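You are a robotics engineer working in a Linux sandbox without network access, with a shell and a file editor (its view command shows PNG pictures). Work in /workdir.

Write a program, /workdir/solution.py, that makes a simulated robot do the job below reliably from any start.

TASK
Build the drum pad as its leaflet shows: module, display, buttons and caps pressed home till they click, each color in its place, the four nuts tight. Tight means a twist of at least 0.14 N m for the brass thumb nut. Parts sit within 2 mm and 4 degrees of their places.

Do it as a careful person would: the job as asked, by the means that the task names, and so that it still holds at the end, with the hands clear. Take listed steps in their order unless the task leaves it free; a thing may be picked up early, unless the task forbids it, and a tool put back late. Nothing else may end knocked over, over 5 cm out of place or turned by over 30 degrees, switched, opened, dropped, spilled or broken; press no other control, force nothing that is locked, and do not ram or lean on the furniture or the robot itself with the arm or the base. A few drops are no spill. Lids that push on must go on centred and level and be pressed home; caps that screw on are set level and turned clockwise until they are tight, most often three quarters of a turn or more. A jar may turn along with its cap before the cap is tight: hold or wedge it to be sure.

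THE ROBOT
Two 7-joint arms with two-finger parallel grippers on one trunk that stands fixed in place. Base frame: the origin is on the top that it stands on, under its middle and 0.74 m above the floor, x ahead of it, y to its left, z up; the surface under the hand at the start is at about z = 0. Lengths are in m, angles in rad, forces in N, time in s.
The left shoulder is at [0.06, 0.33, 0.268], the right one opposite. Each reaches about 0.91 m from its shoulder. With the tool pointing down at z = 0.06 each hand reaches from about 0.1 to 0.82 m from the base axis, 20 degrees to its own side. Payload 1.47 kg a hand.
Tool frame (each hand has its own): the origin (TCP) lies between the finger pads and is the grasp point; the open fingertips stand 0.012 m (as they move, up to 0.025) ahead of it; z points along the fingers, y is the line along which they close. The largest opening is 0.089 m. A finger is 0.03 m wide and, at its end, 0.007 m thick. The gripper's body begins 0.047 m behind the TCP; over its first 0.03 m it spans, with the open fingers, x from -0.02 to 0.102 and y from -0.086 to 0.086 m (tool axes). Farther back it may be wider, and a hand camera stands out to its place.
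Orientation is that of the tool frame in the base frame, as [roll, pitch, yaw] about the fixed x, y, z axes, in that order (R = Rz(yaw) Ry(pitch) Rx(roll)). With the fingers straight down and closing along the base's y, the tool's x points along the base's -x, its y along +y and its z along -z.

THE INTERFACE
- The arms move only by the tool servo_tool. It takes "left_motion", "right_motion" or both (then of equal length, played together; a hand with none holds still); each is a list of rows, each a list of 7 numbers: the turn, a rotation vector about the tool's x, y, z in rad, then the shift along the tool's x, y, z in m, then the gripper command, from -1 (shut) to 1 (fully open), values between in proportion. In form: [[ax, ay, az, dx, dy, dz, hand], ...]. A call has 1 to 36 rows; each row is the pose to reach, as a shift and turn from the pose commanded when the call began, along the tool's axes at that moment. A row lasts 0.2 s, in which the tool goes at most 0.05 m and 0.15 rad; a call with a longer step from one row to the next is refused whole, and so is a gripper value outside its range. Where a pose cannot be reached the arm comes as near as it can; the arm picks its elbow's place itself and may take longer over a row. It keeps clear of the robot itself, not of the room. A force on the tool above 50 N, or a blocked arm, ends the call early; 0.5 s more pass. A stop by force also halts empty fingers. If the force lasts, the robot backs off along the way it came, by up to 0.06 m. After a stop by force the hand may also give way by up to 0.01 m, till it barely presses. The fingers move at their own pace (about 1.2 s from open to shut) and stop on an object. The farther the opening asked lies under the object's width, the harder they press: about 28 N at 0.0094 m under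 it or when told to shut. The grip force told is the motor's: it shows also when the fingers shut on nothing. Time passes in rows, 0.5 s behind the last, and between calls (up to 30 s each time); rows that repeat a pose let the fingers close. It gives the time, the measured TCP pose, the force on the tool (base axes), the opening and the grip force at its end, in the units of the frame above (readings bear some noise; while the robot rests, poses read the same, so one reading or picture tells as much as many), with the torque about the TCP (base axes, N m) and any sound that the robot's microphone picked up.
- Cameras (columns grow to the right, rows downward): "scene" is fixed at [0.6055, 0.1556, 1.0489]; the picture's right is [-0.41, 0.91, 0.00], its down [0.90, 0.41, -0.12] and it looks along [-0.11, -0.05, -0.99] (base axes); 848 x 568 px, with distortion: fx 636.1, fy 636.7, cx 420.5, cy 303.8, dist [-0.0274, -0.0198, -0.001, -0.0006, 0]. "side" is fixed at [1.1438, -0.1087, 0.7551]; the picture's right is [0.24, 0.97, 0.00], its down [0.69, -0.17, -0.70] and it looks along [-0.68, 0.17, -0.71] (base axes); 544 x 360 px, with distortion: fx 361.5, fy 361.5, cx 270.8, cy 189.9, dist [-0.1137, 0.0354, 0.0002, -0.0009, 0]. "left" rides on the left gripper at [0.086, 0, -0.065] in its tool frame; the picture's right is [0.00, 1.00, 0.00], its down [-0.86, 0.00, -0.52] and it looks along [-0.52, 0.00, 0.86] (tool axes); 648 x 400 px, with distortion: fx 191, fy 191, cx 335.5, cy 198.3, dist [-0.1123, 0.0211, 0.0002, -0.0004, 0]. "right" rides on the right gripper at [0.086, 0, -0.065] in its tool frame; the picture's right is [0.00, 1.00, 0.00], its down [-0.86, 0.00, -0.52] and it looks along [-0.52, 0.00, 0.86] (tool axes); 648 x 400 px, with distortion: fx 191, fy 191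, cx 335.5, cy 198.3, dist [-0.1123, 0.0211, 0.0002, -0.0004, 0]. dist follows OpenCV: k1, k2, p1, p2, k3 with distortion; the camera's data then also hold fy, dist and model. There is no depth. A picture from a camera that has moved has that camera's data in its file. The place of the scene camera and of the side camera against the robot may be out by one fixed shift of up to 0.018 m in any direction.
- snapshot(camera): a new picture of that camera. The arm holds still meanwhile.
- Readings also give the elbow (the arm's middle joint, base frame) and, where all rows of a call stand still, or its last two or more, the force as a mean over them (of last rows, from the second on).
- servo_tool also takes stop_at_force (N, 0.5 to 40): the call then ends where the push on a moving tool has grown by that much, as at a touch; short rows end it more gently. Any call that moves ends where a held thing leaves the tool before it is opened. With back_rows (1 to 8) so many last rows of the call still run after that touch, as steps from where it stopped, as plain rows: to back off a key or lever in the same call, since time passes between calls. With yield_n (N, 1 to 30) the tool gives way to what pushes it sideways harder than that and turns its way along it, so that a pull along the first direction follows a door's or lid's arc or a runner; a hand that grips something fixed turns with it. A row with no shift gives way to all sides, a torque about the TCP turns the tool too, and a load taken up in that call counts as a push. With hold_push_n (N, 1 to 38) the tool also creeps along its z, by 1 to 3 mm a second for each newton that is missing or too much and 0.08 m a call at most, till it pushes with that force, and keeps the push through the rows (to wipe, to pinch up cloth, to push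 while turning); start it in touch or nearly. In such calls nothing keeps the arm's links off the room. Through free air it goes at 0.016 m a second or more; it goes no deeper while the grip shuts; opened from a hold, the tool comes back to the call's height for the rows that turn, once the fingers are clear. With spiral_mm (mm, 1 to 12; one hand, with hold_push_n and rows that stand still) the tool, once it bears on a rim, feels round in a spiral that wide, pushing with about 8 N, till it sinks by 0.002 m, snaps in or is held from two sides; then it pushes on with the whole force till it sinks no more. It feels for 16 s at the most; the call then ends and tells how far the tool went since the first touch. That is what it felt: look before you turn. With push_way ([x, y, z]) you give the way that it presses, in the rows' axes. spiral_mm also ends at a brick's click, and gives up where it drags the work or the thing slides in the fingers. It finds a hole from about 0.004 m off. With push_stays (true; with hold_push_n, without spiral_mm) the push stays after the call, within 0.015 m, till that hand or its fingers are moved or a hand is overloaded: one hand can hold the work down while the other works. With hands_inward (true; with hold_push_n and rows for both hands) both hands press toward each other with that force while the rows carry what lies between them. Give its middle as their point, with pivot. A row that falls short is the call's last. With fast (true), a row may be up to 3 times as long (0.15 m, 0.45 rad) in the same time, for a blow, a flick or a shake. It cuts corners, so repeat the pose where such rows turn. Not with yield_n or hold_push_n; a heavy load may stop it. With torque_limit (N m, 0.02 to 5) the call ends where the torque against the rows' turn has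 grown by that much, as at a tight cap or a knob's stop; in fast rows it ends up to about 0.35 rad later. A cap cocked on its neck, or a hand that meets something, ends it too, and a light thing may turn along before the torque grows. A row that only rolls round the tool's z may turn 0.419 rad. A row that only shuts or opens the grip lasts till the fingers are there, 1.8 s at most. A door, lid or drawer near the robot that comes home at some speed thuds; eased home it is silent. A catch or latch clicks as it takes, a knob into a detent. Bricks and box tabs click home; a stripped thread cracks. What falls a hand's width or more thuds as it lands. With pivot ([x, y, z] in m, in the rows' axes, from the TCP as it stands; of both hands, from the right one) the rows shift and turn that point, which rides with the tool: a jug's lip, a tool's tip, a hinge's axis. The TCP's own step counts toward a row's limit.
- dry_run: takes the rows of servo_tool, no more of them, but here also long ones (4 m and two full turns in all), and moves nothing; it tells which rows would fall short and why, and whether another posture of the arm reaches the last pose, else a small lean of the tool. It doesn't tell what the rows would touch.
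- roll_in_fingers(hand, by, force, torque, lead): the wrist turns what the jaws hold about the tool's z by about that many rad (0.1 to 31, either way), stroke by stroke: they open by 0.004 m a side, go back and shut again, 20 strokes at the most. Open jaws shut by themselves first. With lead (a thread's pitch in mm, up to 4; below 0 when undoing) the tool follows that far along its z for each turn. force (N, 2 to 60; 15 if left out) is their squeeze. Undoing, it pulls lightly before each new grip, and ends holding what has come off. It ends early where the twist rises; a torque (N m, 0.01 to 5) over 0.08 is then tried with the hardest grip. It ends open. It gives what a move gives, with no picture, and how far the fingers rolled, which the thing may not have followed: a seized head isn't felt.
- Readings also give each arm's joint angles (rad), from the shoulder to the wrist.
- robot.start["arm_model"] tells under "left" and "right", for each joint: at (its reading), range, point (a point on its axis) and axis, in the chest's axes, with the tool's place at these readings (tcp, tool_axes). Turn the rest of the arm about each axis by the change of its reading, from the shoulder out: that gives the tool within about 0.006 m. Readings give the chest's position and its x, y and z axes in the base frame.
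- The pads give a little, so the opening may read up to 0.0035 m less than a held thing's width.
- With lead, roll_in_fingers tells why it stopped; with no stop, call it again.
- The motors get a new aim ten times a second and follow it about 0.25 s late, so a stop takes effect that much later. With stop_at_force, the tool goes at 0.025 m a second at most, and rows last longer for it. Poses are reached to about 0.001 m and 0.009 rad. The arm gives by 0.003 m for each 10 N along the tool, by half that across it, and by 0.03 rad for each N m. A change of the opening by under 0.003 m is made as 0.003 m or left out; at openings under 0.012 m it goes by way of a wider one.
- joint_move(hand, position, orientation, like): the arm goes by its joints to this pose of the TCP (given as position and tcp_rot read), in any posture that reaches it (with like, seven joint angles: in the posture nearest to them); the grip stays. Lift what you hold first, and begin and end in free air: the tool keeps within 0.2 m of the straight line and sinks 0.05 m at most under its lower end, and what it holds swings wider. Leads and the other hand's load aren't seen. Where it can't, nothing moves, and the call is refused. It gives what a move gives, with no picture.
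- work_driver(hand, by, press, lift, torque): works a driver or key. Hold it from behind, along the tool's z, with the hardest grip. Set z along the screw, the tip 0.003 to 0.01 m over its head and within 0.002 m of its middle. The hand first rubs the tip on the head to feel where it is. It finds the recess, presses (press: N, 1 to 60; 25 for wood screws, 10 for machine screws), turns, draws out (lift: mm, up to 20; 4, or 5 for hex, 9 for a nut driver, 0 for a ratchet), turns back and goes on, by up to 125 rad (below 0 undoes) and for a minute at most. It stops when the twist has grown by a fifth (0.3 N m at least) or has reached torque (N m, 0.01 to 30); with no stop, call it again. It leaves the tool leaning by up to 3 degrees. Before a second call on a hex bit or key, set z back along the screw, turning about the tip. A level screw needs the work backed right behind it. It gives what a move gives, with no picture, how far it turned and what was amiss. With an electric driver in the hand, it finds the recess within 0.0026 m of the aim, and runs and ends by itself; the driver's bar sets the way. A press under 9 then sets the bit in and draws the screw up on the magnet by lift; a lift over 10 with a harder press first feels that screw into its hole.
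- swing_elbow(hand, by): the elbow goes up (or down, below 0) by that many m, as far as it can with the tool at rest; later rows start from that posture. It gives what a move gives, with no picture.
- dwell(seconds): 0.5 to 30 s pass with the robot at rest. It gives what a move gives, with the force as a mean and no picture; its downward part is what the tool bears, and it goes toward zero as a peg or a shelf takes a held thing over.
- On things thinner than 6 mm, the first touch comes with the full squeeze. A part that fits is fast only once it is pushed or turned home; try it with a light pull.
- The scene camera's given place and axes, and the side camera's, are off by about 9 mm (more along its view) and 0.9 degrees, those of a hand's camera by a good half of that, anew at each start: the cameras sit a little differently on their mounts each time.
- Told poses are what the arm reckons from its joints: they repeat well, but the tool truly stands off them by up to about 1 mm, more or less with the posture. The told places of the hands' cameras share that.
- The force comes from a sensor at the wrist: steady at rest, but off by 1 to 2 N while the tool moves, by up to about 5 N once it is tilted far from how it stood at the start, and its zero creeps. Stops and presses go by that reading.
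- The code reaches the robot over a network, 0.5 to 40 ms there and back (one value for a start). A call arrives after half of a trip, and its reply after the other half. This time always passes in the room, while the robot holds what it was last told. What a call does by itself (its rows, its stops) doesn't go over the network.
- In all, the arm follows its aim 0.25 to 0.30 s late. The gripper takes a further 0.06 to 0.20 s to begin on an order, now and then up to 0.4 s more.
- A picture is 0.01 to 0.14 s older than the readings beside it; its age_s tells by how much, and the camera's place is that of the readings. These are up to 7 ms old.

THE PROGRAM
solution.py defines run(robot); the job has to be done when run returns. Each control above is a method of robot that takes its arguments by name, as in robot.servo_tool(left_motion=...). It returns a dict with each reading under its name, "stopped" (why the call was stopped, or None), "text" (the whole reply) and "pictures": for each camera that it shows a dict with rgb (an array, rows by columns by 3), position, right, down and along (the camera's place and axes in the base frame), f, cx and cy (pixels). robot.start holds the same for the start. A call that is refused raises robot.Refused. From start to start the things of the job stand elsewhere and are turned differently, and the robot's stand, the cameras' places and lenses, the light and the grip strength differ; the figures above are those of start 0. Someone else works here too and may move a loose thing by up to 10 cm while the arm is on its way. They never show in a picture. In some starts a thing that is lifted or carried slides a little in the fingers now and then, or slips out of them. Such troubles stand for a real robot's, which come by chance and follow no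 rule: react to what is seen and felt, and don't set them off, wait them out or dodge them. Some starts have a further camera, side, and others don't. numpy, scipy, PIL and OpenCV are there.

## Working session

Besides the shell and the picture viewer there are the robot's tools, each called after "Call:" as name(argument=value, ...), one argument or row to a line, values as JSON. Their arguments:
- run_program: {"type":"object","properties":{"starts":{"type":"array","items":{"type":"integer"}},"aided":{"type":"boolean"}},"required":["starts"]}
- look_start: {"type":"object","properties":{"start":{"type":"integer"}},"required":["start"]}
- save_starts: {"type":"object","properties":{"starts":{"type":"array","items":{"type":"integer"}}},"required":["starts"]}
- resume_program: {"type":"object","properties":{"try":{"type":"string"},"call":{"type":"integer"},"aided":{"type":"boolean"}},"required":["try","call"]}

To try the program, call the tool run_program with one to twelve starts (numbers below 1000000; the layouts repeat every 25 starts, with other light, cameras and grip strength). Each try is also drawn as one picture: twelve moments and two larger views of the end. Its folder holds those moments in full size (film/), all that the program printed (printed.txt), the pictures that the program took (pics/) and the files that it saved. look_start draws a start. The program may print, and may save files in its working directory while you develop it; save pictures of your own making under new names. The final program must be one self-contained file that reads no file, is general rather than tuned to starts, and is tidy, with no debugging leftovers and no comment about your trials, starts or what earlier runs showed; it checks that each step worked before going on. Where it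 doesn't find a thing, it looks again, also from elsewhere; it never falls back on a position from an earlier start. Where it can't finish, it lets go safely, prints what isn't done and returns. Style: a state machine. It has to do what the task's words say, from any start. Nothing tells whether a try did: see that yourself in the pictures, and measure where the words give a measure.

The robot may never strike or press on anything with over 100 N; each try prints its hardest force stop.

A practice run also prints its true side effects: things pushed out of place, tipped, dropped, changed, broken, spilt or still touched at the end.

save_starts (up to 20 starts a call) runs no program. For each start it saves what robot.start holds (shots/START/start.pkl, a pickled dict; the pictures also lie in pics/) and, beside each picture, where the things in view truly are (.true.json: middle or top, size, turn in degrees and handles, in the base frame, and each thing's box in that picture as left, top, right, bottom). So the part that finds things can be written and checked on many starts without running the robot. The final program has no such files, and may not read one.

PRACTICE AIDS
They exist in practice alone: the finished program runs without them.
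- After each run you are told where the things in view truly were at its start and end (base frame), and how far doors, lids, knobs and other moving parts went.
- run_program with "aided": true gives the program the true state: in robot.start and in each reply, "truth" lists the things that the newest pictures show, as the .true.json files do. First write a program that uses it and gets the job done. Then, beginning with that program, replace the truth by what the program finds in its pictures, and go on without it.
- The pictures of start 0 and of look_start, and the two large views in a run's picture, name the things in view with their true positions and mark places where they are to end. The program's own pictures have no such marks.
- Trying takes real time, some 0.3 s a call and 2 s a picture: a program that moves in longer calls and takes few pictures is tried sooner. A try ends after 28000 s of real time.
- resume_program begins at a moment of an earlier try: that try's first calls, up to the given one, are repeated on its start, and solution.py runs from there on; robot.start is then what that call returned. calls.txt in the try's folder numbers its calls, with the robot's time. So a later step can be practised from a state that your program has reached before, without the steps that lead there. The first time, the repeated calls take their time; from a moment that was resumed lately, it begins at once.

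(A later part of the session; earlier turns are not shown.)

```bash
cd /workdir && ls && cat build.sh && wc -l src/*.py && cat src/a_geometry.py src/b_kit.py
```

```text
base.py
build.sh
cal.py
dev.py
ds.py
e1.py
fitdev.py
leaf.pkl
lib.py
out.txt
par1.pkl
pics
rec.py
runs
shots
show.sh
solution.py
src
start0
t.py
t2.py
t3.py
t4.py
t5.py
t6.py
t7.py
t8.py
truth.py
v
vis.py
#!/bin/bash
# ./build.sh [extra.py ...] -> solution.py ; always also lib.py
cd /workdir; cat src/*.py > lib.py; cat lib.py "$@" > solution.py
  159 src/a_geometry.py
  192 src/b_kit.py
  209 src/c_view.py
  180 src/d_arm.py
  241 src/e_parts.py
  151 src/f_bench.py
 1132 total
"""Builds the drum pad kit in the order of its leaflet.

The hand cameras are calibrated on the kit itself. Every part is found by fitting its shape to
the pictures, stood upright if it lies, taken from above and fitted to its seat under force
control. A state machine (class Job) drives the work and checks each step before the next.
"""
import copy
import itertools

import cv2
import numpy as np
from scipy import ndimage
from scipy.spatial.transform import Rotation

# ------------------------------------------------------------------------------------------------
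# Geometry
# ------------------------------------------------------------------------------------------------

MM = 0.001
DEG = np.pi / 180
UP = np.array([0.0, 0.0, 1.0])
FLIP = np.diag([1.0, -1.0, -1.0])


def turn(vector):
    return cv2.Rodrigues(np.asarray(vector, float))[0]


def turn_vector(matrix):
    return Rotation.from_matrix(matrix).as_rotvec()


def unit(vector):
    return vector / (np.linalg.norm(vector, axis=-1, keepdims=True) + 1e-12)


def wrap(angle):
    return (angle + np.pi) % (2 * np.pi) - np.pi


def heading(vector):
    return float(np.arctan2(vector[1], vector[0]))


def level(angle):
    return np.array([np.cos(angle), np.sin(angle), 0.0])


def apart(a, b):
    """Level distance between two points."""
    return float(np.hypot(a[0] - b[0], a[1] - b[1]))


def pointing(yaw, lean=0.0, roll=0.0):
    """Tool axes with the fingers down, the camera's side toward yaw and raised by lean."""
    return turn(UP * yaw) @ FLIP @ turn([0, lean, 0]) @ turn([roll, 0, 0])


def pointing_angles(axes):
    yaw, pitch, roll = Rotation.from_matrix(axes @ FLIP).as_euler("ZYX")
    return np.array([yaw, -pitch, roll])


class Pose:
    """A place p and axes R. Called with points in its own frame, it gives them in the parent's."""

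    def __init__(self, p=(0, 0, 0), R=np.eye(3)):
        self.p, self.R = np.array(p, float), np.array(R, float)

    @staticmethod
    def flat(p, yaw):
        return Pose(p, turn(UP * yaw))

    def __call__(self, points):
        return np.asarray(points, float) @ self.R.T + self.p

    def __mul__(self, other):
        return Pose(self(other.p), self.R @ other.R)

    def local(self, points):
        return (np.asarray(points, float) - self.p) @ self.R

    def inverse(self):
        return Pose(-self.p @ self.R, self.R.T)

    def shifted(self, by):
        return Pose(self.p + by, self.R)

    def raised(self, by):
        return self.shifted(UP * by)

    def at_height(self, z):
        return self.raised(z - self.p[2])

    def nudged(self, step):
        """Shifted by step[:3] and turned about its origin by step[3:], in the parent's axes."""
        return Pose(self.p + step[:3], turn(step[3:]) @ self.R)

    @property
    def yaw(self):
        return heading(self.R[:, 0])

    @property
    def axis(self):
        return self.R[:, 2]

    @property
    def tilt(self):
        return float(np.arccos(np.clip(self.R[2, 2], -1, 1)))


def ring(u, v, z, radius, count):
    """Samples of a level circle given in mm: rows of a point (m) and the tangent there."""
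    a = (np.arange(count) + 0.5) * 2 * np.pi / count
    points = np.c_[u + radius * np.cos(a), v + radius * np.sin(a), np.full(count, z)]
    return np.c_[points * MM, -np.sin(a), np.cos(a), np.zeros(count)]


def line(start, end, count):
    """Samples of a straight edge given in mm, in the form of ring()."""
    start, end = np.array(start, float), np.array(end, float)
    share = (np.arange(count)[:, None] + 1) / (count + 1)
    return np.c_[(start + share * (end - start)) * MM, np.tile(unit(end - start), (count, 1))]


def frame(u, v, z, width, depth, across, along):
    """Samples of a level rectangle given in mm, in the form of ring()."""
    corners = [(u + i * width / 2, v + j * depth / 2, z)
               for i, j in ((-1, -1), (1, -1), (1, 1), (-1, 1))]
    return np.vstack([line(corners[k], corners[(k + 1) % 4], (across, along)[k % 2])
                      for k in range(4)])


def placed(edges, pose):
    return np.c_[pose(edges[:, :3]), edges[:, 3:] @ pose.R.T]


def box_points(low, high, spacing):
    """Points on the faces of a box."""
    ticks = [np.linspace(a, b, max(2, int(np.ceil(abs(b - a) / spacing)) + 1))
             for a, b in zip(low, high)]
    grid = np.stack(np.meshgrid(*ticks, indexing="ij"), -1).reshape(-1, 3)
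    return grid[(np.isclose(grid, low) | np.isclose(grid, high)).any(1)]


def least_squares(residuals, count, firmness, noise, rounds=4):
    """Robust Gauss-Newton from zero. firmness(x) gives further residuals, which are trusted."""
    x = np.zeros(count)
    for _ in range(rounds):
        r, prior = residuals(x), firmness(x)
        steps = x + 1e-5 * np.eye(count)
        slope = np.stack([residuals(s) - r for s in steps], 1) / 1e-5
        hold = np.stack([firmness(s) - prior for s in steps], 1) / 1e-5
        weight = 1 / (1 + (r / noise) ** 2)
        normal = slope.T @ (slope * weight[:, None]) + hold.T @ hold + 1e-3 * np.eye(count)
        x = x - np.linalg.solve(normal, slope.T @ (r * weight) + hold.T @ prior)
    return x


# ------------------------------------------------------------------------------------------------
# The kit. Its frames have u to the right and v upward in the leaflet's view from above.
# ------------------------------------------------------------------------------------------------

MAT = 9 * MM
BUTTON_HOLES = [(u, v) for v in (-8, -50) for u in (-72, -24, 24, 72)]
SHAFTS = [(u, 52) for u in (-72, -38, 38, 72)]
STUDS = [(-100, -72), (100, 72), (100, -72), (-100, 72)]
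PINS = [(-48, -29), (48, -29), (78, 19)]


def is_purple(rgb):
    r, g, b = np.moveaxis(rgb, -1, 0)
    return ((b > 1.25 * g + 6) & (r > 1.05 * g + 3) & (b > r)).astype(np.float32)


def is_green(rgb):
    r, g, b = np.moveaxis(rgb, -1, 0)
    return ((g > 1.25 * r + 4) & (g > 1.1 * b + 4)).astype(np.float32)


def is_charcoal(rgb):
    r, g, b = np.moveaxis(rgb, -1, 0)
    return ((np.ptp(rgb, axis=-1) < 0.3 * g + 6) & (g < 135)).astype(np.float32)


def block(u, v, width, depth, low, high):
    """A box given in mm, as its lowest and its highest corner."""
    return np.array([(u - width / 2, v - depth / 2, low), (u + width / 2, v + depth / 2, high)]) * MM


def riser(spacing, length):
    return [block(side * spacing, 0, 10, length, 0, 23) for side in (-1, 1)] + [
        block(0, 0, 2 * spacing, 14, 0, 16)]


class Panel:
    """One of the three large things. Its origin is the middle of its top, which rests at rest."""

    def __init__(self, size, rest, tint, face, edges, blocks, stand=()):
        self.size, self.rest, self.tint = np.array(size) * MM, rest * MM, tint
        self.face, self.edges = np.vstack(face)[:, :3], np.vstack(edges)
        self.blocks, self.stand = blocks, stand

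    def covers(self, pose, points, margin=0.0):
        return (np.abs(pose.local(points)[..., :2]) < self.size / 2 + margin).all(-1)


PANELS = {
    "case": Panel(
        (220, 164), 49, is_purple, [frame(0, 0, 0, 195, 140, 6, 5)],
        [frame(0, 0, 0, 219.7, 163.6, 18, 14), frame(0, 0, 0, 212.1, 156, 14, 10),
         frame(0, 0, -30.6, 148.9, 99.4, 14, 10)] + [ring(u, v, -28, 4.6, 8) for u, v in PINS],
        [block(0, 0, 220, 164, -40, -31)] + [block(u, v, 6, 6, -40, 15) for u, v in STUDS]
        + [block(u, v, 11, 11, -40, 0) for u, v in STUDS]
        + [block(u, 0, 4, 164, -40, 0) for u in (-108, 108)]
        + [block(0, v, 220, 4, -40, 0) for v in (-80, 80)]),
    "board": Panel(
        (180, 132), 25, is_green, [frame(0, 0, 0, 165, 70, 6, 3), frame(0, -10, 0, 90, 40, 3, 1)],
        [frame(0, 0, 0, 179.4, 131.4, 16, 12)] + [ring(u, v, 0, 2.5, 6) for u, v in PINS]
        + [frame(u + side, v, 0, 6.6, 10.6, 1, 2) for u, v in BUTTON_HOLES for side in (-5, 5)],
        [block(0, 0, 180, 132, -2, 0), block(0, 19, 20, 20, 0, 16), block(-54, 19, 36, 8, 0, 9),
         block(0, 52, 20, 8, 0, 11.6)] + [block(u, v, 13, 13, 0, 8) for u, v in SHAFTS]
        + [block(u, v, 6, 6, 0, 42) for u, v in SHAFTS], riser(55, 96)),
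    "plate": Panel(
        (220, 164), 27, is_charcoal, [frame(0, 0, 0, 195, 150, 6, 5), frame(0, 0, 0, 100, 55, 4, 0)],
        [frame(0, 0, 0, 219.6, 163.6, 16, 12), ring(0, 52, 0, 16.6, 20)]
        + [ring(u, v, 0, 12.1, 14) for u, v in BUTTON_HOLES]
        + [ring(u, v, 0, 4.7, 6) for u, v in SHAFTS],
        [block(0, 0, 220, 164, -4, 0)], riser(48, 122)),
}
MAT_BLOCK = block(0, -35.5, 856, 307, 0, 9)
LEAFLET = np.array([(-211, 0, 2), (211, 0, 2), (211, 146, 268), (-211, 146, 268)])
LEAFLET_EDGES = np.vstack([line(LEAFLET[k - 1], LEAFLET[k], 20) for k in range(4)])
LEAFLET_BLOCKS = [block(0, 146, 422, 292 * (1 - k / 14), 0, 268 * (k + 1) / 14) for k in range(14)]


class Shape:
    """A small part, about its middle: drums (radius, from, to) in mm, and marks on its two ends.

    Seen from outside, every edge has the part's own colour on its left.
    """

    def __init__(self, height, drums, top=(), bottom=(), box=None, bevel=0, holes=()):
        self.height, self.box, self.holes = height * MM, box, holes
        down = np.r_[0, 0, self.height / 2, 0, 0, 0]
        skin = [ring(0, 0, z, r, int(r * 2.5))[:, :3] for radius, low, high in drums
                for z in np.linspace(low, high, int((high - low) / 3) + 2) for r in (radius, 4)]
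        self.skin = np.vstack(skin + ([box_points(*np.array(box) * MM, 3 * MM)] if box else []))
        self.skin -= down[:3]
        drums = [(radius, max(low, bevel), min(high, height - bevel)) for radius, low, high in drums]
        self.drums = (np.reshape(drums, (-1, 3)) - [0, height / 2, height / 2]) * MM
        self.top, self.bottom = (np.reshape(marks, (-1, 6)) - down for marks in (top, bottom))
        rims = [(ring(0, 0, z, radius, int(radius * 1.8)) - down, way * UP)
                for radius, *ends in drums for z, way in zip(ends, (-1, 1))]
        self.rims = np.vstack([np.zeros((0, 9))] + [
            np.c_[rim, np.cross(rim[:, 3:], UP) + way] for rim, way in rims])

    def edges(self, eye):
        """The edges that show from eye, in the part's frame, and which of them part two colours."""
        rows = [self.rims]
        for radius, low, high in self.drums:
            half = np.arccos(min(1, radius / np.hypot(*eye[:2])))
            count = int((high - low) / (3.5 * MM) * np.hypot(*unit(eye)[:2]) + 0.5)
            for share in (-1, -0.5, -0.17, 0.17, 0.5, 1) if self.holes else (-1, 1):
                out = level(heading(eye) + share * half)
                rows += [[np.r_[radius * out + UP * z, UP, out]]
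                         for z in low + (high - low) * (np.arange(count) + 0.5) / max(count, 1)]
        points, tangents, outward = np.hsplit(np.vstack(rows), 3)
        rays = (points + 0.2 * MM * outward - eye)[:, None]
        enter, leave = np.sort((self.drums[:, 1:] - eye[2]) / (rays[..., 2:] + 1e-12), axis=2).T
        nearest = (-(rays[..., :2] @ eye[:2]) / ((rays[..., :2] ** 2).sum(2) + 1e-12)).T

        def free(limit):
            share = np.clip(nearest, enter, np.minimum(leave, limit)).T
            gap = np.linalg.norm(eye[:2] + share[..., None] * rays[..., :2], axis=2)
            return ((gap > self.drums[:, 0]) | (enter.T > limit)).all(1)

        sense = np.sign((np.cross(tangents, eye - points) * outward).sum(1, keepdims=True))
        marks = np.vstack([self.top[unit(eye - self.top[:, :3])[:, 2] > 0.2],
                           self.bottom[unit(eye - self.bottom[:, :3])[:, 2] < -0.2]])
        return (np.vstack([np.c_[points, tangents * sense][free(1)], marks]),
                np.r_[free(9)[free(1)], np.ones(len(marks), bool)])

    def depth(self, axes):
        """How far it reaches below its middle when turned so."""
        return -float((self.skin @ axes[2]).min())


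def reverse(edges):
    return edges * [1, 1, 1, -1, -1, -1]


SHAPES = {
    "button": Shape(38.5, [(11.6, 0, 26.5), (14.4, 26.5, 30.8), (11.1, 30.8, 38.5)], bevel=0.7),
    "cap": Shape(17.6, [(9.2, 0, 17.6)], bottom=ring(0, 0, 0, 3.3, 8), bevel=0.9, holes=(-1,)),
    "nut": Shape(13, [(6.2, 0, 3.8), (9.8, 3.8, 13)], reverse(ring(0, 0, 13, 2.7, 6)),
                 ring(0, 0, 0, 2.7, 6), bevel=0.1, holes=(-1, 1)),
    "display": Shape(20, [(15, 9, 20)], reverse(np.vstack([
        ring(0, 0, 20, 13.4, 16)[np.r_[:10, 14:16]], frame(0, -10.7, 20.3, 9.5, 5.7, 5, 4)])),
        box=[(-13, -7, 0), (13, 7, 9)]),
    "module": Shape(14, [], np.vstack([
        frame(0, 0, 11.7, 46, 20, 12, 4), reverse(frame(4, 0, 12.4, 9, 9, 3, 3)),
        reverse(frame(-18.4, 0, 14.4, 8, 8.6, 3, 3)[:9])]), box=[(-23, -10, 0), (23, 10, 12)]),
}
STOCK = {("button", "red"): 2, ("button", "blue"): 2, ("button", "white"): 2, ("nut", "brass"): 4}
KINDS = {"red": ("button", "cap"), "green": ("button", "cap"), "white": ("button",),
         "blue": ("button", "cap", "module"), "yellow": ("button", "cap"), "brass": ("nut",),
         "slate": ("display",)}


# ------------------------------------------------------------------------------------------------
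# The hand
# ------------------------------------------------------------------------------------------------

FULL_OPENING = 0.089
PAD = 15 * MM
MOUNT = Pose((0.0863, 0, -0.065), np.array([[0, 1, 0], [-0.85574, 0, -0.5174],
                                            [-0.5174, 0, 0.85574]]).T)
MOUNT_SPREAD = np.array([0.004, 0.004, 0.004, 0.01, 0.01, 0.01, 0.001])
FINGERTIPS = np.vstack([edge for side in (-1, 1) for edge in (
    line((15, side * 46, 10.8), (15, side * 51.3, 10.8), 2),
    line((15, side * 51.6, 10), (15, side * 51.6, -5), 4),
    line((10, side * 44.35, 10.3), (-15, side * 44.35, 10.3), 4),
    line((-15, side * 44.35, 8), (-15, side * 44.35, -15), 4))])


def tip_lead(opening):
    """How far the fingertips stand ahead of the TCP."""
    return float(np.interp(opening / MM, [0, 20, 30, 45, 60, 75, 89],
                           [24.4, 25.4, 25.1, 23.5, 21, 17.3, 12.5])) * MM


def hand_boxes(opening):
    """The hand as boxes in the tool frame: pads, fingers, links, palm, camera, body and wrist."""
    inner, tip = opening / 2 / MM, tip_lead(opening) / MM
    halves = [((-15, inner, tip - 19), (15, inner + 6.5, tip)),
              ((-16, inner, tip - 40), (16, inner + 12, tip - 19)),
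              ((-18, inner, -47), (18, inner + 34, tip - 44))]
    boxes = [((x0, side * y0, z0), (x1, side * y1, z1))
             for (x0, y0, z0), (x1, y1, z1) in halves for side in (-1, 1)]
    boxes += [((-21, -66 - inner / 2, -80), (21, 66 + inner / 2, -47)),
              ((66, -22, -95), (103, 22, -47)),
              ((-38, -60, -150), (38, 60, -80))]
    return np.array(boxes) * MM


def hand_corners(opening):
    boxes = hand_boxes(opening)
    return np.vstack([boxes[:, pick, (0, 1, 2)] for pick in itertools.product((0, 1), repeat=3)])
```

```bash
cd /workdir && cat src/c_view.py src/d_arm.py
```

```text
# ------------------------------------------------------------------------------------------------
# Pictures
# ------------------------------------------------------------------------------------------------

class View:
    """A picture with its camera. A hand camera's place follows from the tool's and its mount."""

    def __init__(self, picture, arm=None):
        self.rgb = np.asarray(picture["rgb"], np.float32)
        self.focus = np.array([picture["f"], picture.get("fy", picture["f"])])
        self.middle = np.array([picture["cx"], picture["cy"]])
        self.lens = np.array(picture.get("dist", np.zeros(5)), float)
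        self.told = Pose(picture["position"],
                         np.stack([picture[k] for k in ("right", "down", "along")], 1))
        self.arm, self.reading = arm, arm.reading if arm else None
        self.boxes = hand_boxes(arm.opening)[:7] if arm else []
        self.mask_hand()

    def mask_hand(self):
        clear = np.ones(self.rgb.shape[:2], np.uint8)
        for low, high in self.boxes:
            corners = self.project(self.tool(box_points(low, high, 0.02)))
            cv2.fillConvexPoly(clear, cv2.convexHull(corners.astype(np.int32)), 0)
        self.clear = cv2.erode(clear, np.ones((5, 5)), borderValue=0)

    @property
    def tool(self):
        return self.reading.shifted(self.arm.bias)

    @property
    def camera(self):
        return self.tool * self.arm.mount if self.arm else self.told

    def project(self, points, camera=None):
        local = (camera or self.camera).local(points)
        flat = local[..., :2] / np.maximum(local[..., 2:], 1e-3)
        flat = flat / np.maximum(np.linalg.norm(flat, axis=-1, keepdims=True) / 3, 1)
        return self._distort(flat) * self.focus + self.middle

    def _distort(self, flat):
        k1, k2, p1, p2, k3 = self.lens
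        x, y = flat[..., 0], flat[..., 1]
        r2 = x * x + y * y
        gain = 1 + r2 * (k1 + r2 * (k2 + r2 * k3))
        return np.stack([x * gain + 2 * p1 * x * y + p2 * (r2 + 2 * x * x),
                         y * gain + 2 * p2 * x * y + p1 * (r2 + 2 * y * y)], -1)

    def sample(self, pixels, layer=None):
        """Values of the picture, or of a layer of its size, at pixels of any shape."""
        layer = self.rgb if layer is None else layer
        flat = np.asarray(pixels, np.float32).reshape(-1, 2)
        padded = np.resize(flat, (len(flat) // 512 + 1, 512, 2))
        values = cv2.remap(layer, padded, None, cv2.INTER_LINEAR)
        values = values.reshape(-1, *layer.shape[2:])[:len(flat)]
        return values.reshape(np.shape(pixels)[:-1] + layer.shape[2:])

    def sees(self, points):
        """Whether points lie in the useful part of the picture and not behind the hand."""
        ahead = unit(self.camera.local(points))[..., 2] > 0.52
        return ahead & (self.sample(self.project(points), self.clear) > 0)

    def trace(self, edges, reach, masked=True):
        """For edge samples, the nearby picture edge: its pixel, the normal, whether it's found."""
        points = edges[:, :3]
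        pixels = self.project(points)
        along = unit(self.project(points + edges[:, 3:] * 1e-4) - pixels)
        normal = along[:, ::-1] * [1, -1]
        steps = np.arange(-reach - 1, reach + 1.01, 0.5)
        comb = pixels[:, None] + steps[:, None] * normal[:, None]
        profile = sum(self.sample(comb + k * along[:, None]) for k in (-1, 0, 1)) / 3
        slope = np.linalg.norm(profile[:, 2:] - profile[:, :-2], axis=2)
        steps = steps[2:-2]
        before, here, after = slope[:, :-2], slope[:, 1:-1], slope[:, 2:]
        merit = here * (here >= before) * (here >= after) * np.exp(-0.5 * (steps / reach) ** 2)
        best = (np.arange(len(points)), merit.argmax(1))
        bend = np.minimum(before[best] - 2 * here[best] + after[best], -1e-3)
        offset = steps[best[1]] + np.clip(0.25 * (before[best] - after[best]) / bend, -0.5, 0.5)
        found = (merit[best] > 3.5) & (self.sees(points) | (not masked))
        return pixels + offset[:, None] * normal, normal, found


def ground_grid(centre, half, cell, z):
    """Points of a level square grid; x grows with the columns and y with the rows."""
    ticks = np.arange(-int(half / cell), int(half / cell) + 1) * cell
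    x, y = np.meshgrid(centre[0] + ticks, centre[1] + ticks)
    return np.stack([x, y, np.full_like(x, z)], -1)


def edge_field(view, grid):
    """Edges of the picture laid onto a grid, as cosine and sine of twice their direction."""
    top = view.sample(view.project(grid))
    top = np.log(cv2.GaussianBlur(top, (0, 0), 0.7) + 25)
    dx, dy = (cv2.Sobel(top, -1, *order, scale=1 / 8) for order in ((1, 0), (0, 1)))
    field = np.stack([(dy * dy - dx * dx).sum(2), -2 * (dx * dy).sum(2)], -1)
    field /= np.linalg.norm(field, axis=2, keepdims=True) + 0.05 ** 2
    seen = cv2.erode(view.sees(grid).astype(np.uint8), np.ones((3, 3)))
    return cv2.GaussianBlur(field * seen[..., None], (0, 0), 0.7)


def search_panel(panel, view, centre, radius, yaws, cell):
    """The level pose within radius of centre, at one of yaws, that suits the picture best."""
    margin = int(np.hypot(*panel.size) / 2 / cell) + 2
    half = (int(radius / cell) + margin + 0.5) * cell
    layers = [(edge_field(view, ground_grid(centre, half, cell, panel.rest + z)),
               panel.edges[np.isclose(panel.edges[:, 2], z)]) for z in np.unique(panel.edges[:, 2])]
    grid = ground_grid(centre, half, cell, panel.rest)
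    tint = np.where(view.sees(grid), panel.tint(view.sample(view.project(grid))), 0.3)
    size = len(grid) - 2 * margin

    def gathered(layer, points, pose):
        cells = np.round(pose(points)[:, :2] / cell).astype(int) + margin
        return (layer[row:row + size, column:column + size] for column, row in cells)

    best, best_score = None, -np.inf
    for yaw in yaws:
        pose = Pose.flat((0, 0, 0), yaw)
        score = 0
        for field, edges in layers:
            double = 2 * (np.arctan2(edges[:, 4], edges[:, 3]) + yaw)
            ways = np.c_[np.cos(double), np.sin(double)].astype(np.float32)
            for patch, way in zip(gathered(field, edges[:, :3], pose), ways):
                score = score + patch[..., 0] * way[0] + patch[..., 1] * way[1]
        share = sum(gathered(tint, panel.face, pose)) / len(panel.face)
        score = score / len(panel.edges) * (0.2 + share)
        row, column = np.unravel_index(score.argmax(), score.shape)
        if score[row, column] > best_score:
            best, best_score = Pose.flat(grid[row + margin, column + margin], yaw), score.max()
    return best


def edge_misfit(view, points, traced, camera=None):
    pixels, normal, found = traced
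    return ((view.project(points, camera) - pixels) * normal).sum(1)[found]


LEVEL = np.array([0.02, 0.02, 1e-5, 1e-5, 1e-5, 0.2])
LOOSE = np.array([0.02, 0.02, 0.005, 0.05, 0.05, 0.2])


def fit_edges(edges, pose, views, freedom=LEVEL, reaches=(4, 2.5, 1.5, 1.5)):
    """Fits a pose to the pictures' edges. Gives it and the share of seen edges that agree."""
    start = pose
    for reach in reaches:
        traced = [view.trace(placed(edges, pose), reach) for view in views]
        moved = np.r_[pose.p - start.p, turn_vector(pose.R @ start.R.T)]

        def residuals(step):
            points = pose.nudged(step)(edges[:, :3])
            return np.concatenate([edge_misfit(v, points, t) for v, t in zip(views, traced)])

        step = least_squares(residuals, 6, lambda s: (moved + s) / freedom, 0.2 + reach / 5, 3)
        agree = (np.abs(residuals(step)) < 0.8).sum()
        pose = pose.nudged(step)
    seen = sum(view.sees(pose(edges[:, :3])).sum() for view in views)
    return pose, agree / max(seen, 0.25 * len(edges))


def find_panel(name, view, near, radius=0.05):
    """A panel's pose in one close picture and the share of its edges that agree."""
    panel = PANELS[name]
    yaws = near.yaw + np.arange(-6, 7, 1.5) * DEG
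    return fit_edges(panel.edges, search_panel(panel, view, near.p, radius, yaws, 2 * MM), [view],
                     LOOSE, (5, 3, 2, 1.5))


def adjust(arm, panels, traces, tips, noise):
    """One fit of mount, arm height and panels to traced edges. Gives the panels and the misfit."""
    off = np.r_[arm.mount.p - MOUNT.p, turn_vector(arm.mount.R @ MOUNT.R.T), arm.bias[2]]

    def unpack(x):
        return arm.mount.nudged(x[:6]), UP * x[6], {
            name: panels[name].nudged(np.r_[step[:2], 0, 0, 0, step[2]])
            for name, step in zip(panels, x[7:].reshape(-1, 3))}

    def residuals(x):
        mount, rise, poses = unpack(x)
        points = {name: pose(PANELS[name].edges[:, :3]) - rise for name, pose in poses.items()}
        return np.concatenate(
            [edge_misfit(v, points[name], t, v.tool * mount) for v, name, t in traces]
            + [edge_misfit(v, v.tool(FINGERTIPS[:, :3]), t, v.tool * mount) for v, t in tips])

    x = least_squares(residuals, 7 + 3 * len(panels), lambda x: (off + x[:7]) / MOUNT_SPREAD, noise)
    misfit = np.median(np.abs(residuals(x)))
    arm.mount, rise, panels = unpack(x)
    arm.bias = arm.bias + rise
    return panels, misfit


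def calibrate(arm, views, shown, panels):
    """Calibrates a hand's camera on its views, of which each shows the named panel well or None."""
    traces = []
    for view, name in zip(views, shown):
        pose, share = find_panel(name, view, panels[name]) if name else (None, 0)
        if share > 0.45:
            traces.append((view, name, view.trace(placed(PANELS[name].edges, pose), 1.5)))
    if len(traces) < 2:
        return panels, np.inf
    panels, misfit = adjust(arm, {name: panels[name] for _, name, _ in traces}, traces, [], 5)
    for reach in (3, 2, 1.5):
        for view in views:
            view.mask_hand()
        traces = [(view, name, view.trace(placed(PANELS[name].edges, pose), reach))
                  for view in views for name, pose in panels.items()]
        tips = [(view, view.trace(placed(FINGERTIPS, view.tool), reach, False)) for view in views]
        panels, misfit = adjust(arm, panels, [t for t in traces if t[2][2].sum() > 20], tips,
                                0.2 + reach / 5)
    return panels, misfit


# ------------------------------------------------------------------------------------------------
# The arms
# ------------------------------------------------------------------------------------------------

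WRIST = np.array([0, 0, -0.25])
CRUISE = 0.088
BRISK = (0.08, 0.3)
STEADY = (0.03, 0.14)


class Arm:
    """One arm: its readings, the pose last commanded (aim), its kinematics and its moves."""

    def __init__(self, robot, side):
        self.robot, self.side = robot, side
        chest = Pose(robot.start["chest position"], np.transpose(robot.start["chest axes"]))
        model = robot.start["arm_model"][side]
        self.zero, self.limits = np.array(model["at"]), np.array(model["range"])
        self.pivots, self.hinges = chest(model["point"]), unit(model["axis"] @ chest.R.T)
        tool_axes = turn(turn_vector(np.transpose(model["tool_axes"])))
        self.tool = chest * Pose(model["tcp"], tool_axes)
        self.shoulder = self.pivots[0]
        outward = np.sign(self.shoulder[1]) * 25 * DEG
        self.home = Pose(self.shoulder + 0.27 * level(outward), pointing(outward)).at_height(0.36)
        self.mount, self.grip, self.load = MOUNT, FULL_OPENING, np.zeros((0, 3))
        self.bias = np.zeros(3)
        self.read(robot.start)
        self.aim = self.pose

    def read(self, reply):
        def value(name):
            return np.array(reply[f"{self.side}_{name}"], float)

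        axes = Rotation.from_euler("xyz", value("tcp_rot")).as_matrix()
        self.reading = Pose(value("position"), axes)
        self.joints, self.opening = value("joint angles"), float(value("gripper_width"))
        self.force, self.torque = value("ft_force"), value("ft_torque")
        return reply

    @property
    def pose(self):
        return self.reading.shifted(self.bias)

    def look(self):
        return View(self.robot.snapshot(camera=self.side)["pictures"][self.side], self)

    def azimuth(self, point):
        return heading(point - self.shoulder)

    def forward(self, joints):
        """The tool's pose and the Jacobian at these joint angles."""
        link, points, axes = Pose(), [], []
        for pivot, hinge, angle in zip(self.pivots, self.hinges, joints - self.zero):
            points.append(link(pivot))
            axes.append(link.R @ hinge)
            rotation = turn(hinge * angle)
            link = link * Pose(pivot - rotation @ pivot, rotation)
        tool = link * self.tool
        return tool, np.c_[np.cross(axes, tool.p - np.array(points)), axes].T

    def posture(self, pose):
        """The joint angles with the elbow high that reach pose with some to spare, or None."""
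        yaw, lean, roll = pointing_angles(pose.R)
        wrist = pose(WRIST)
        azimuth = self.azimuth(wrist)
        joints = np.array([azimuth * np.sign(self.hinges[0, 2]), 0, 0, 1.6, 0, np.pi - 1.6,
                           wrap(yaw - azimuth) * np.sign(self.hinges[6, 2])])
        free = [0, 1, 3, 4, 5, 6]
        for share in np.minimum(np.arange(16) / 7, 1):
            axes = pointing(yaw, lean * share, roll * share)
            tool, jacobian = self.forward(joints)
            error = np.r_[wrist - axes @ WRIST - tool.p, turn_vector(axes @ tool.R.T)]
            if share == 1 and np.abs(error).max() < 0.001:
                spare = np.minimum(joints - self.limits[:, 0], self.limits[:, 1] - joints)
                return joints if spare.min() > 0.12 and joints[5] > 0.25 else None
            slope = jacobian[:, free]
            step = np.linalg.solve(slope.T @ slope + 1e-4 * np.eye(6), slope.T @ error)
            joints[free] += step / max(1, np.abs(step).max() / 0.5)
        return None

    def play(self, poses, **options):
        """Runs through poses, one a row. Gives the robot's reply."""
        command = float(np.clip(2 * self.grip / FULL_OPENING - 1, -1, 1))
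        for first in range(0, len(poses), 36):
            rows, last = [], np.zeros(3)
            for pose in poses[first:first + 36]:
                vector = turn_vector(self.aim.R.T @ pose.R)
                last = min(vector, vector - 2 * np.pi * unit(vector),
                           key=lambda v: np.linalg.norm(v - last))
                rows.append([*map(float, last), *map(float, self.aim.local(pose.p)), command])
            reply = self.read(self.robot.servo_tool(**{f"{self.side}_motion": rows}, **options))
            self.aim = pose
            if reply["stopped"] or "hold_push_n" in options:
                self.aim = self.pose
                break
        return reply

    def spaced(self, poses, pace):
        """Picks rows from a finely sampled path, evenly and no farther apart than pace allows."""
        poses = [self.aim] + poses
        steps = [max(np.linalg.norm(b.p - a.p) / pace[0],
                     np.linalg.norm(turn_vector(a.R.T @ b.R)) / pace[1])
                 for a, b in zip(poses, poses[1:])]
        gone = np.r_[0, np.cumsum(np.array(steps) + 1e-9)]
        rows = []
        for mark in np.linspace(0, gone[-1], int(np.ceil(gone[-1])) + 1)[1:]:
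            k = min(np.searchsorted(gone, mark), len(steps)) - 1
            a, b, share = poses[k], poses[k + 1], (mark - gone[k]) / (gone[k + 1] - gone[k])
            rows.append(a.nudged(share * np.r_[b.p - a.p, turn_vector(b.R @ a.R.T)]))
        return rows

    def move(self, goal, pace=STEADY, **options):
        """A short, straight move."""
        return self.play(self.spaced([goal], pace), **options)

    def lowest(self, axes):
        """How far the hand and what it holds reach below the TCP with these tool axes."""
        points = np.vstack([hand_corners(min(self.opening, self.grip)), self.load])
        return -float((points @ axes[2]).min())

    def polar(self, pose):
        """The wrist's radius and azimuth about the shoulder, and the tool's angles from there."""
        azimuth = self.azimuth(pose(WRIST))
        yaw, lean, roll = pointing_angles(pose.R)
        return apart(pose(WRIST), self.shoulder), azimuth, wrap(yaw - azimuth), lean, roll

    def travel(self, goal, opening=None, floor=CRUISE):
        """Goes up, across with nothing lower than floor, and down to goal. True if it got there."""
        if opening is not None:
            self.grip = opening
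        start = self.aim
        ends = np.array([self.polar(pose) for pose in (start, goal)])
        twist = self.joints[6] * np.sign(self.hinges[6, 2])
        ends[0, 2] = twist + wrap(ends[0, 2] - twist)
        high, low = sorted((start.p[2], goal.p[2]), reverse=True)
        path = []
        for share in np.linspace(0, 1, 13):
            radius, azimuth, yaw, lean, roll = ends[0] + share * (ends[1] - ends[0])
            axes = pointing(azimuth + yaw, lean, roll)
            pose = Pose(self.shoulder + radius * level(azimuth) - axes @ WRIST, axes)
            fall = share if start.p[2] > goal.p[2] else 1 - share
            path.append(pose.at_height(max(high - (high - low) * fall ** 2,
                                           floor + self.lowest(axes))))
        rows = self.spaced(path + [goal], BRISK)
        reply = self.play(rows + [goal], fast=True)
        there = (not reply["stopped"] and np.linalg.norm(self.pose.p - goal.p) < 0.004
                 and np.linalg.norm(turn_vector(self.pose.R.T @ goal.R)) < 0.04)
        if not there:
            self.aim = self.pose
        if abs(self.joints[2] * np.sin(self.joints[1])) > 0.45:
            self.read(self.robot.swing_elbow(hand=self.side, by=0.3))
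        return there

    def settle(self, goal, within=0.3 * MM):
        """Goes to goal and takes out what the readings show to be left."""
        self.move(Pose(goal.p, goal.R))
        for _ in range(2):
            if np.linalg.norm(goal.p - self.pose.p) > within:
                self.move(self.aim.shifted(goal.p - self.pose.p))

    def open_to(self, opening):
        self.grip = opening
        return self.play([self.aim])

    def park(self):
        if np.linalg.norm(self.pose.p - self.home.p) > 0.02:
            self.travel(self.home, FULL_OPENING)

    def camera_over(self, point, height, yaw):
        """A pose in reach with the camera at height and point in the free part of its picture."""
        for lean, ahead in ((0, 0.25), (15, 0.1), (30, -0.1), (35, -0.5), (0, 0.7)):
            tool = Pose(R=pointing(yaw, lean * DEG))
            camera = np.r_[point[:2], height] + ahead * (height - point[2]) * level(yaw)
            pose = tool.shifted(camera - tool(MOUNT.p))
            joints = self.posture(pose)
            if joints is not None and -0.9 < joints[1] < 0.75:
                return pose
        return None
```

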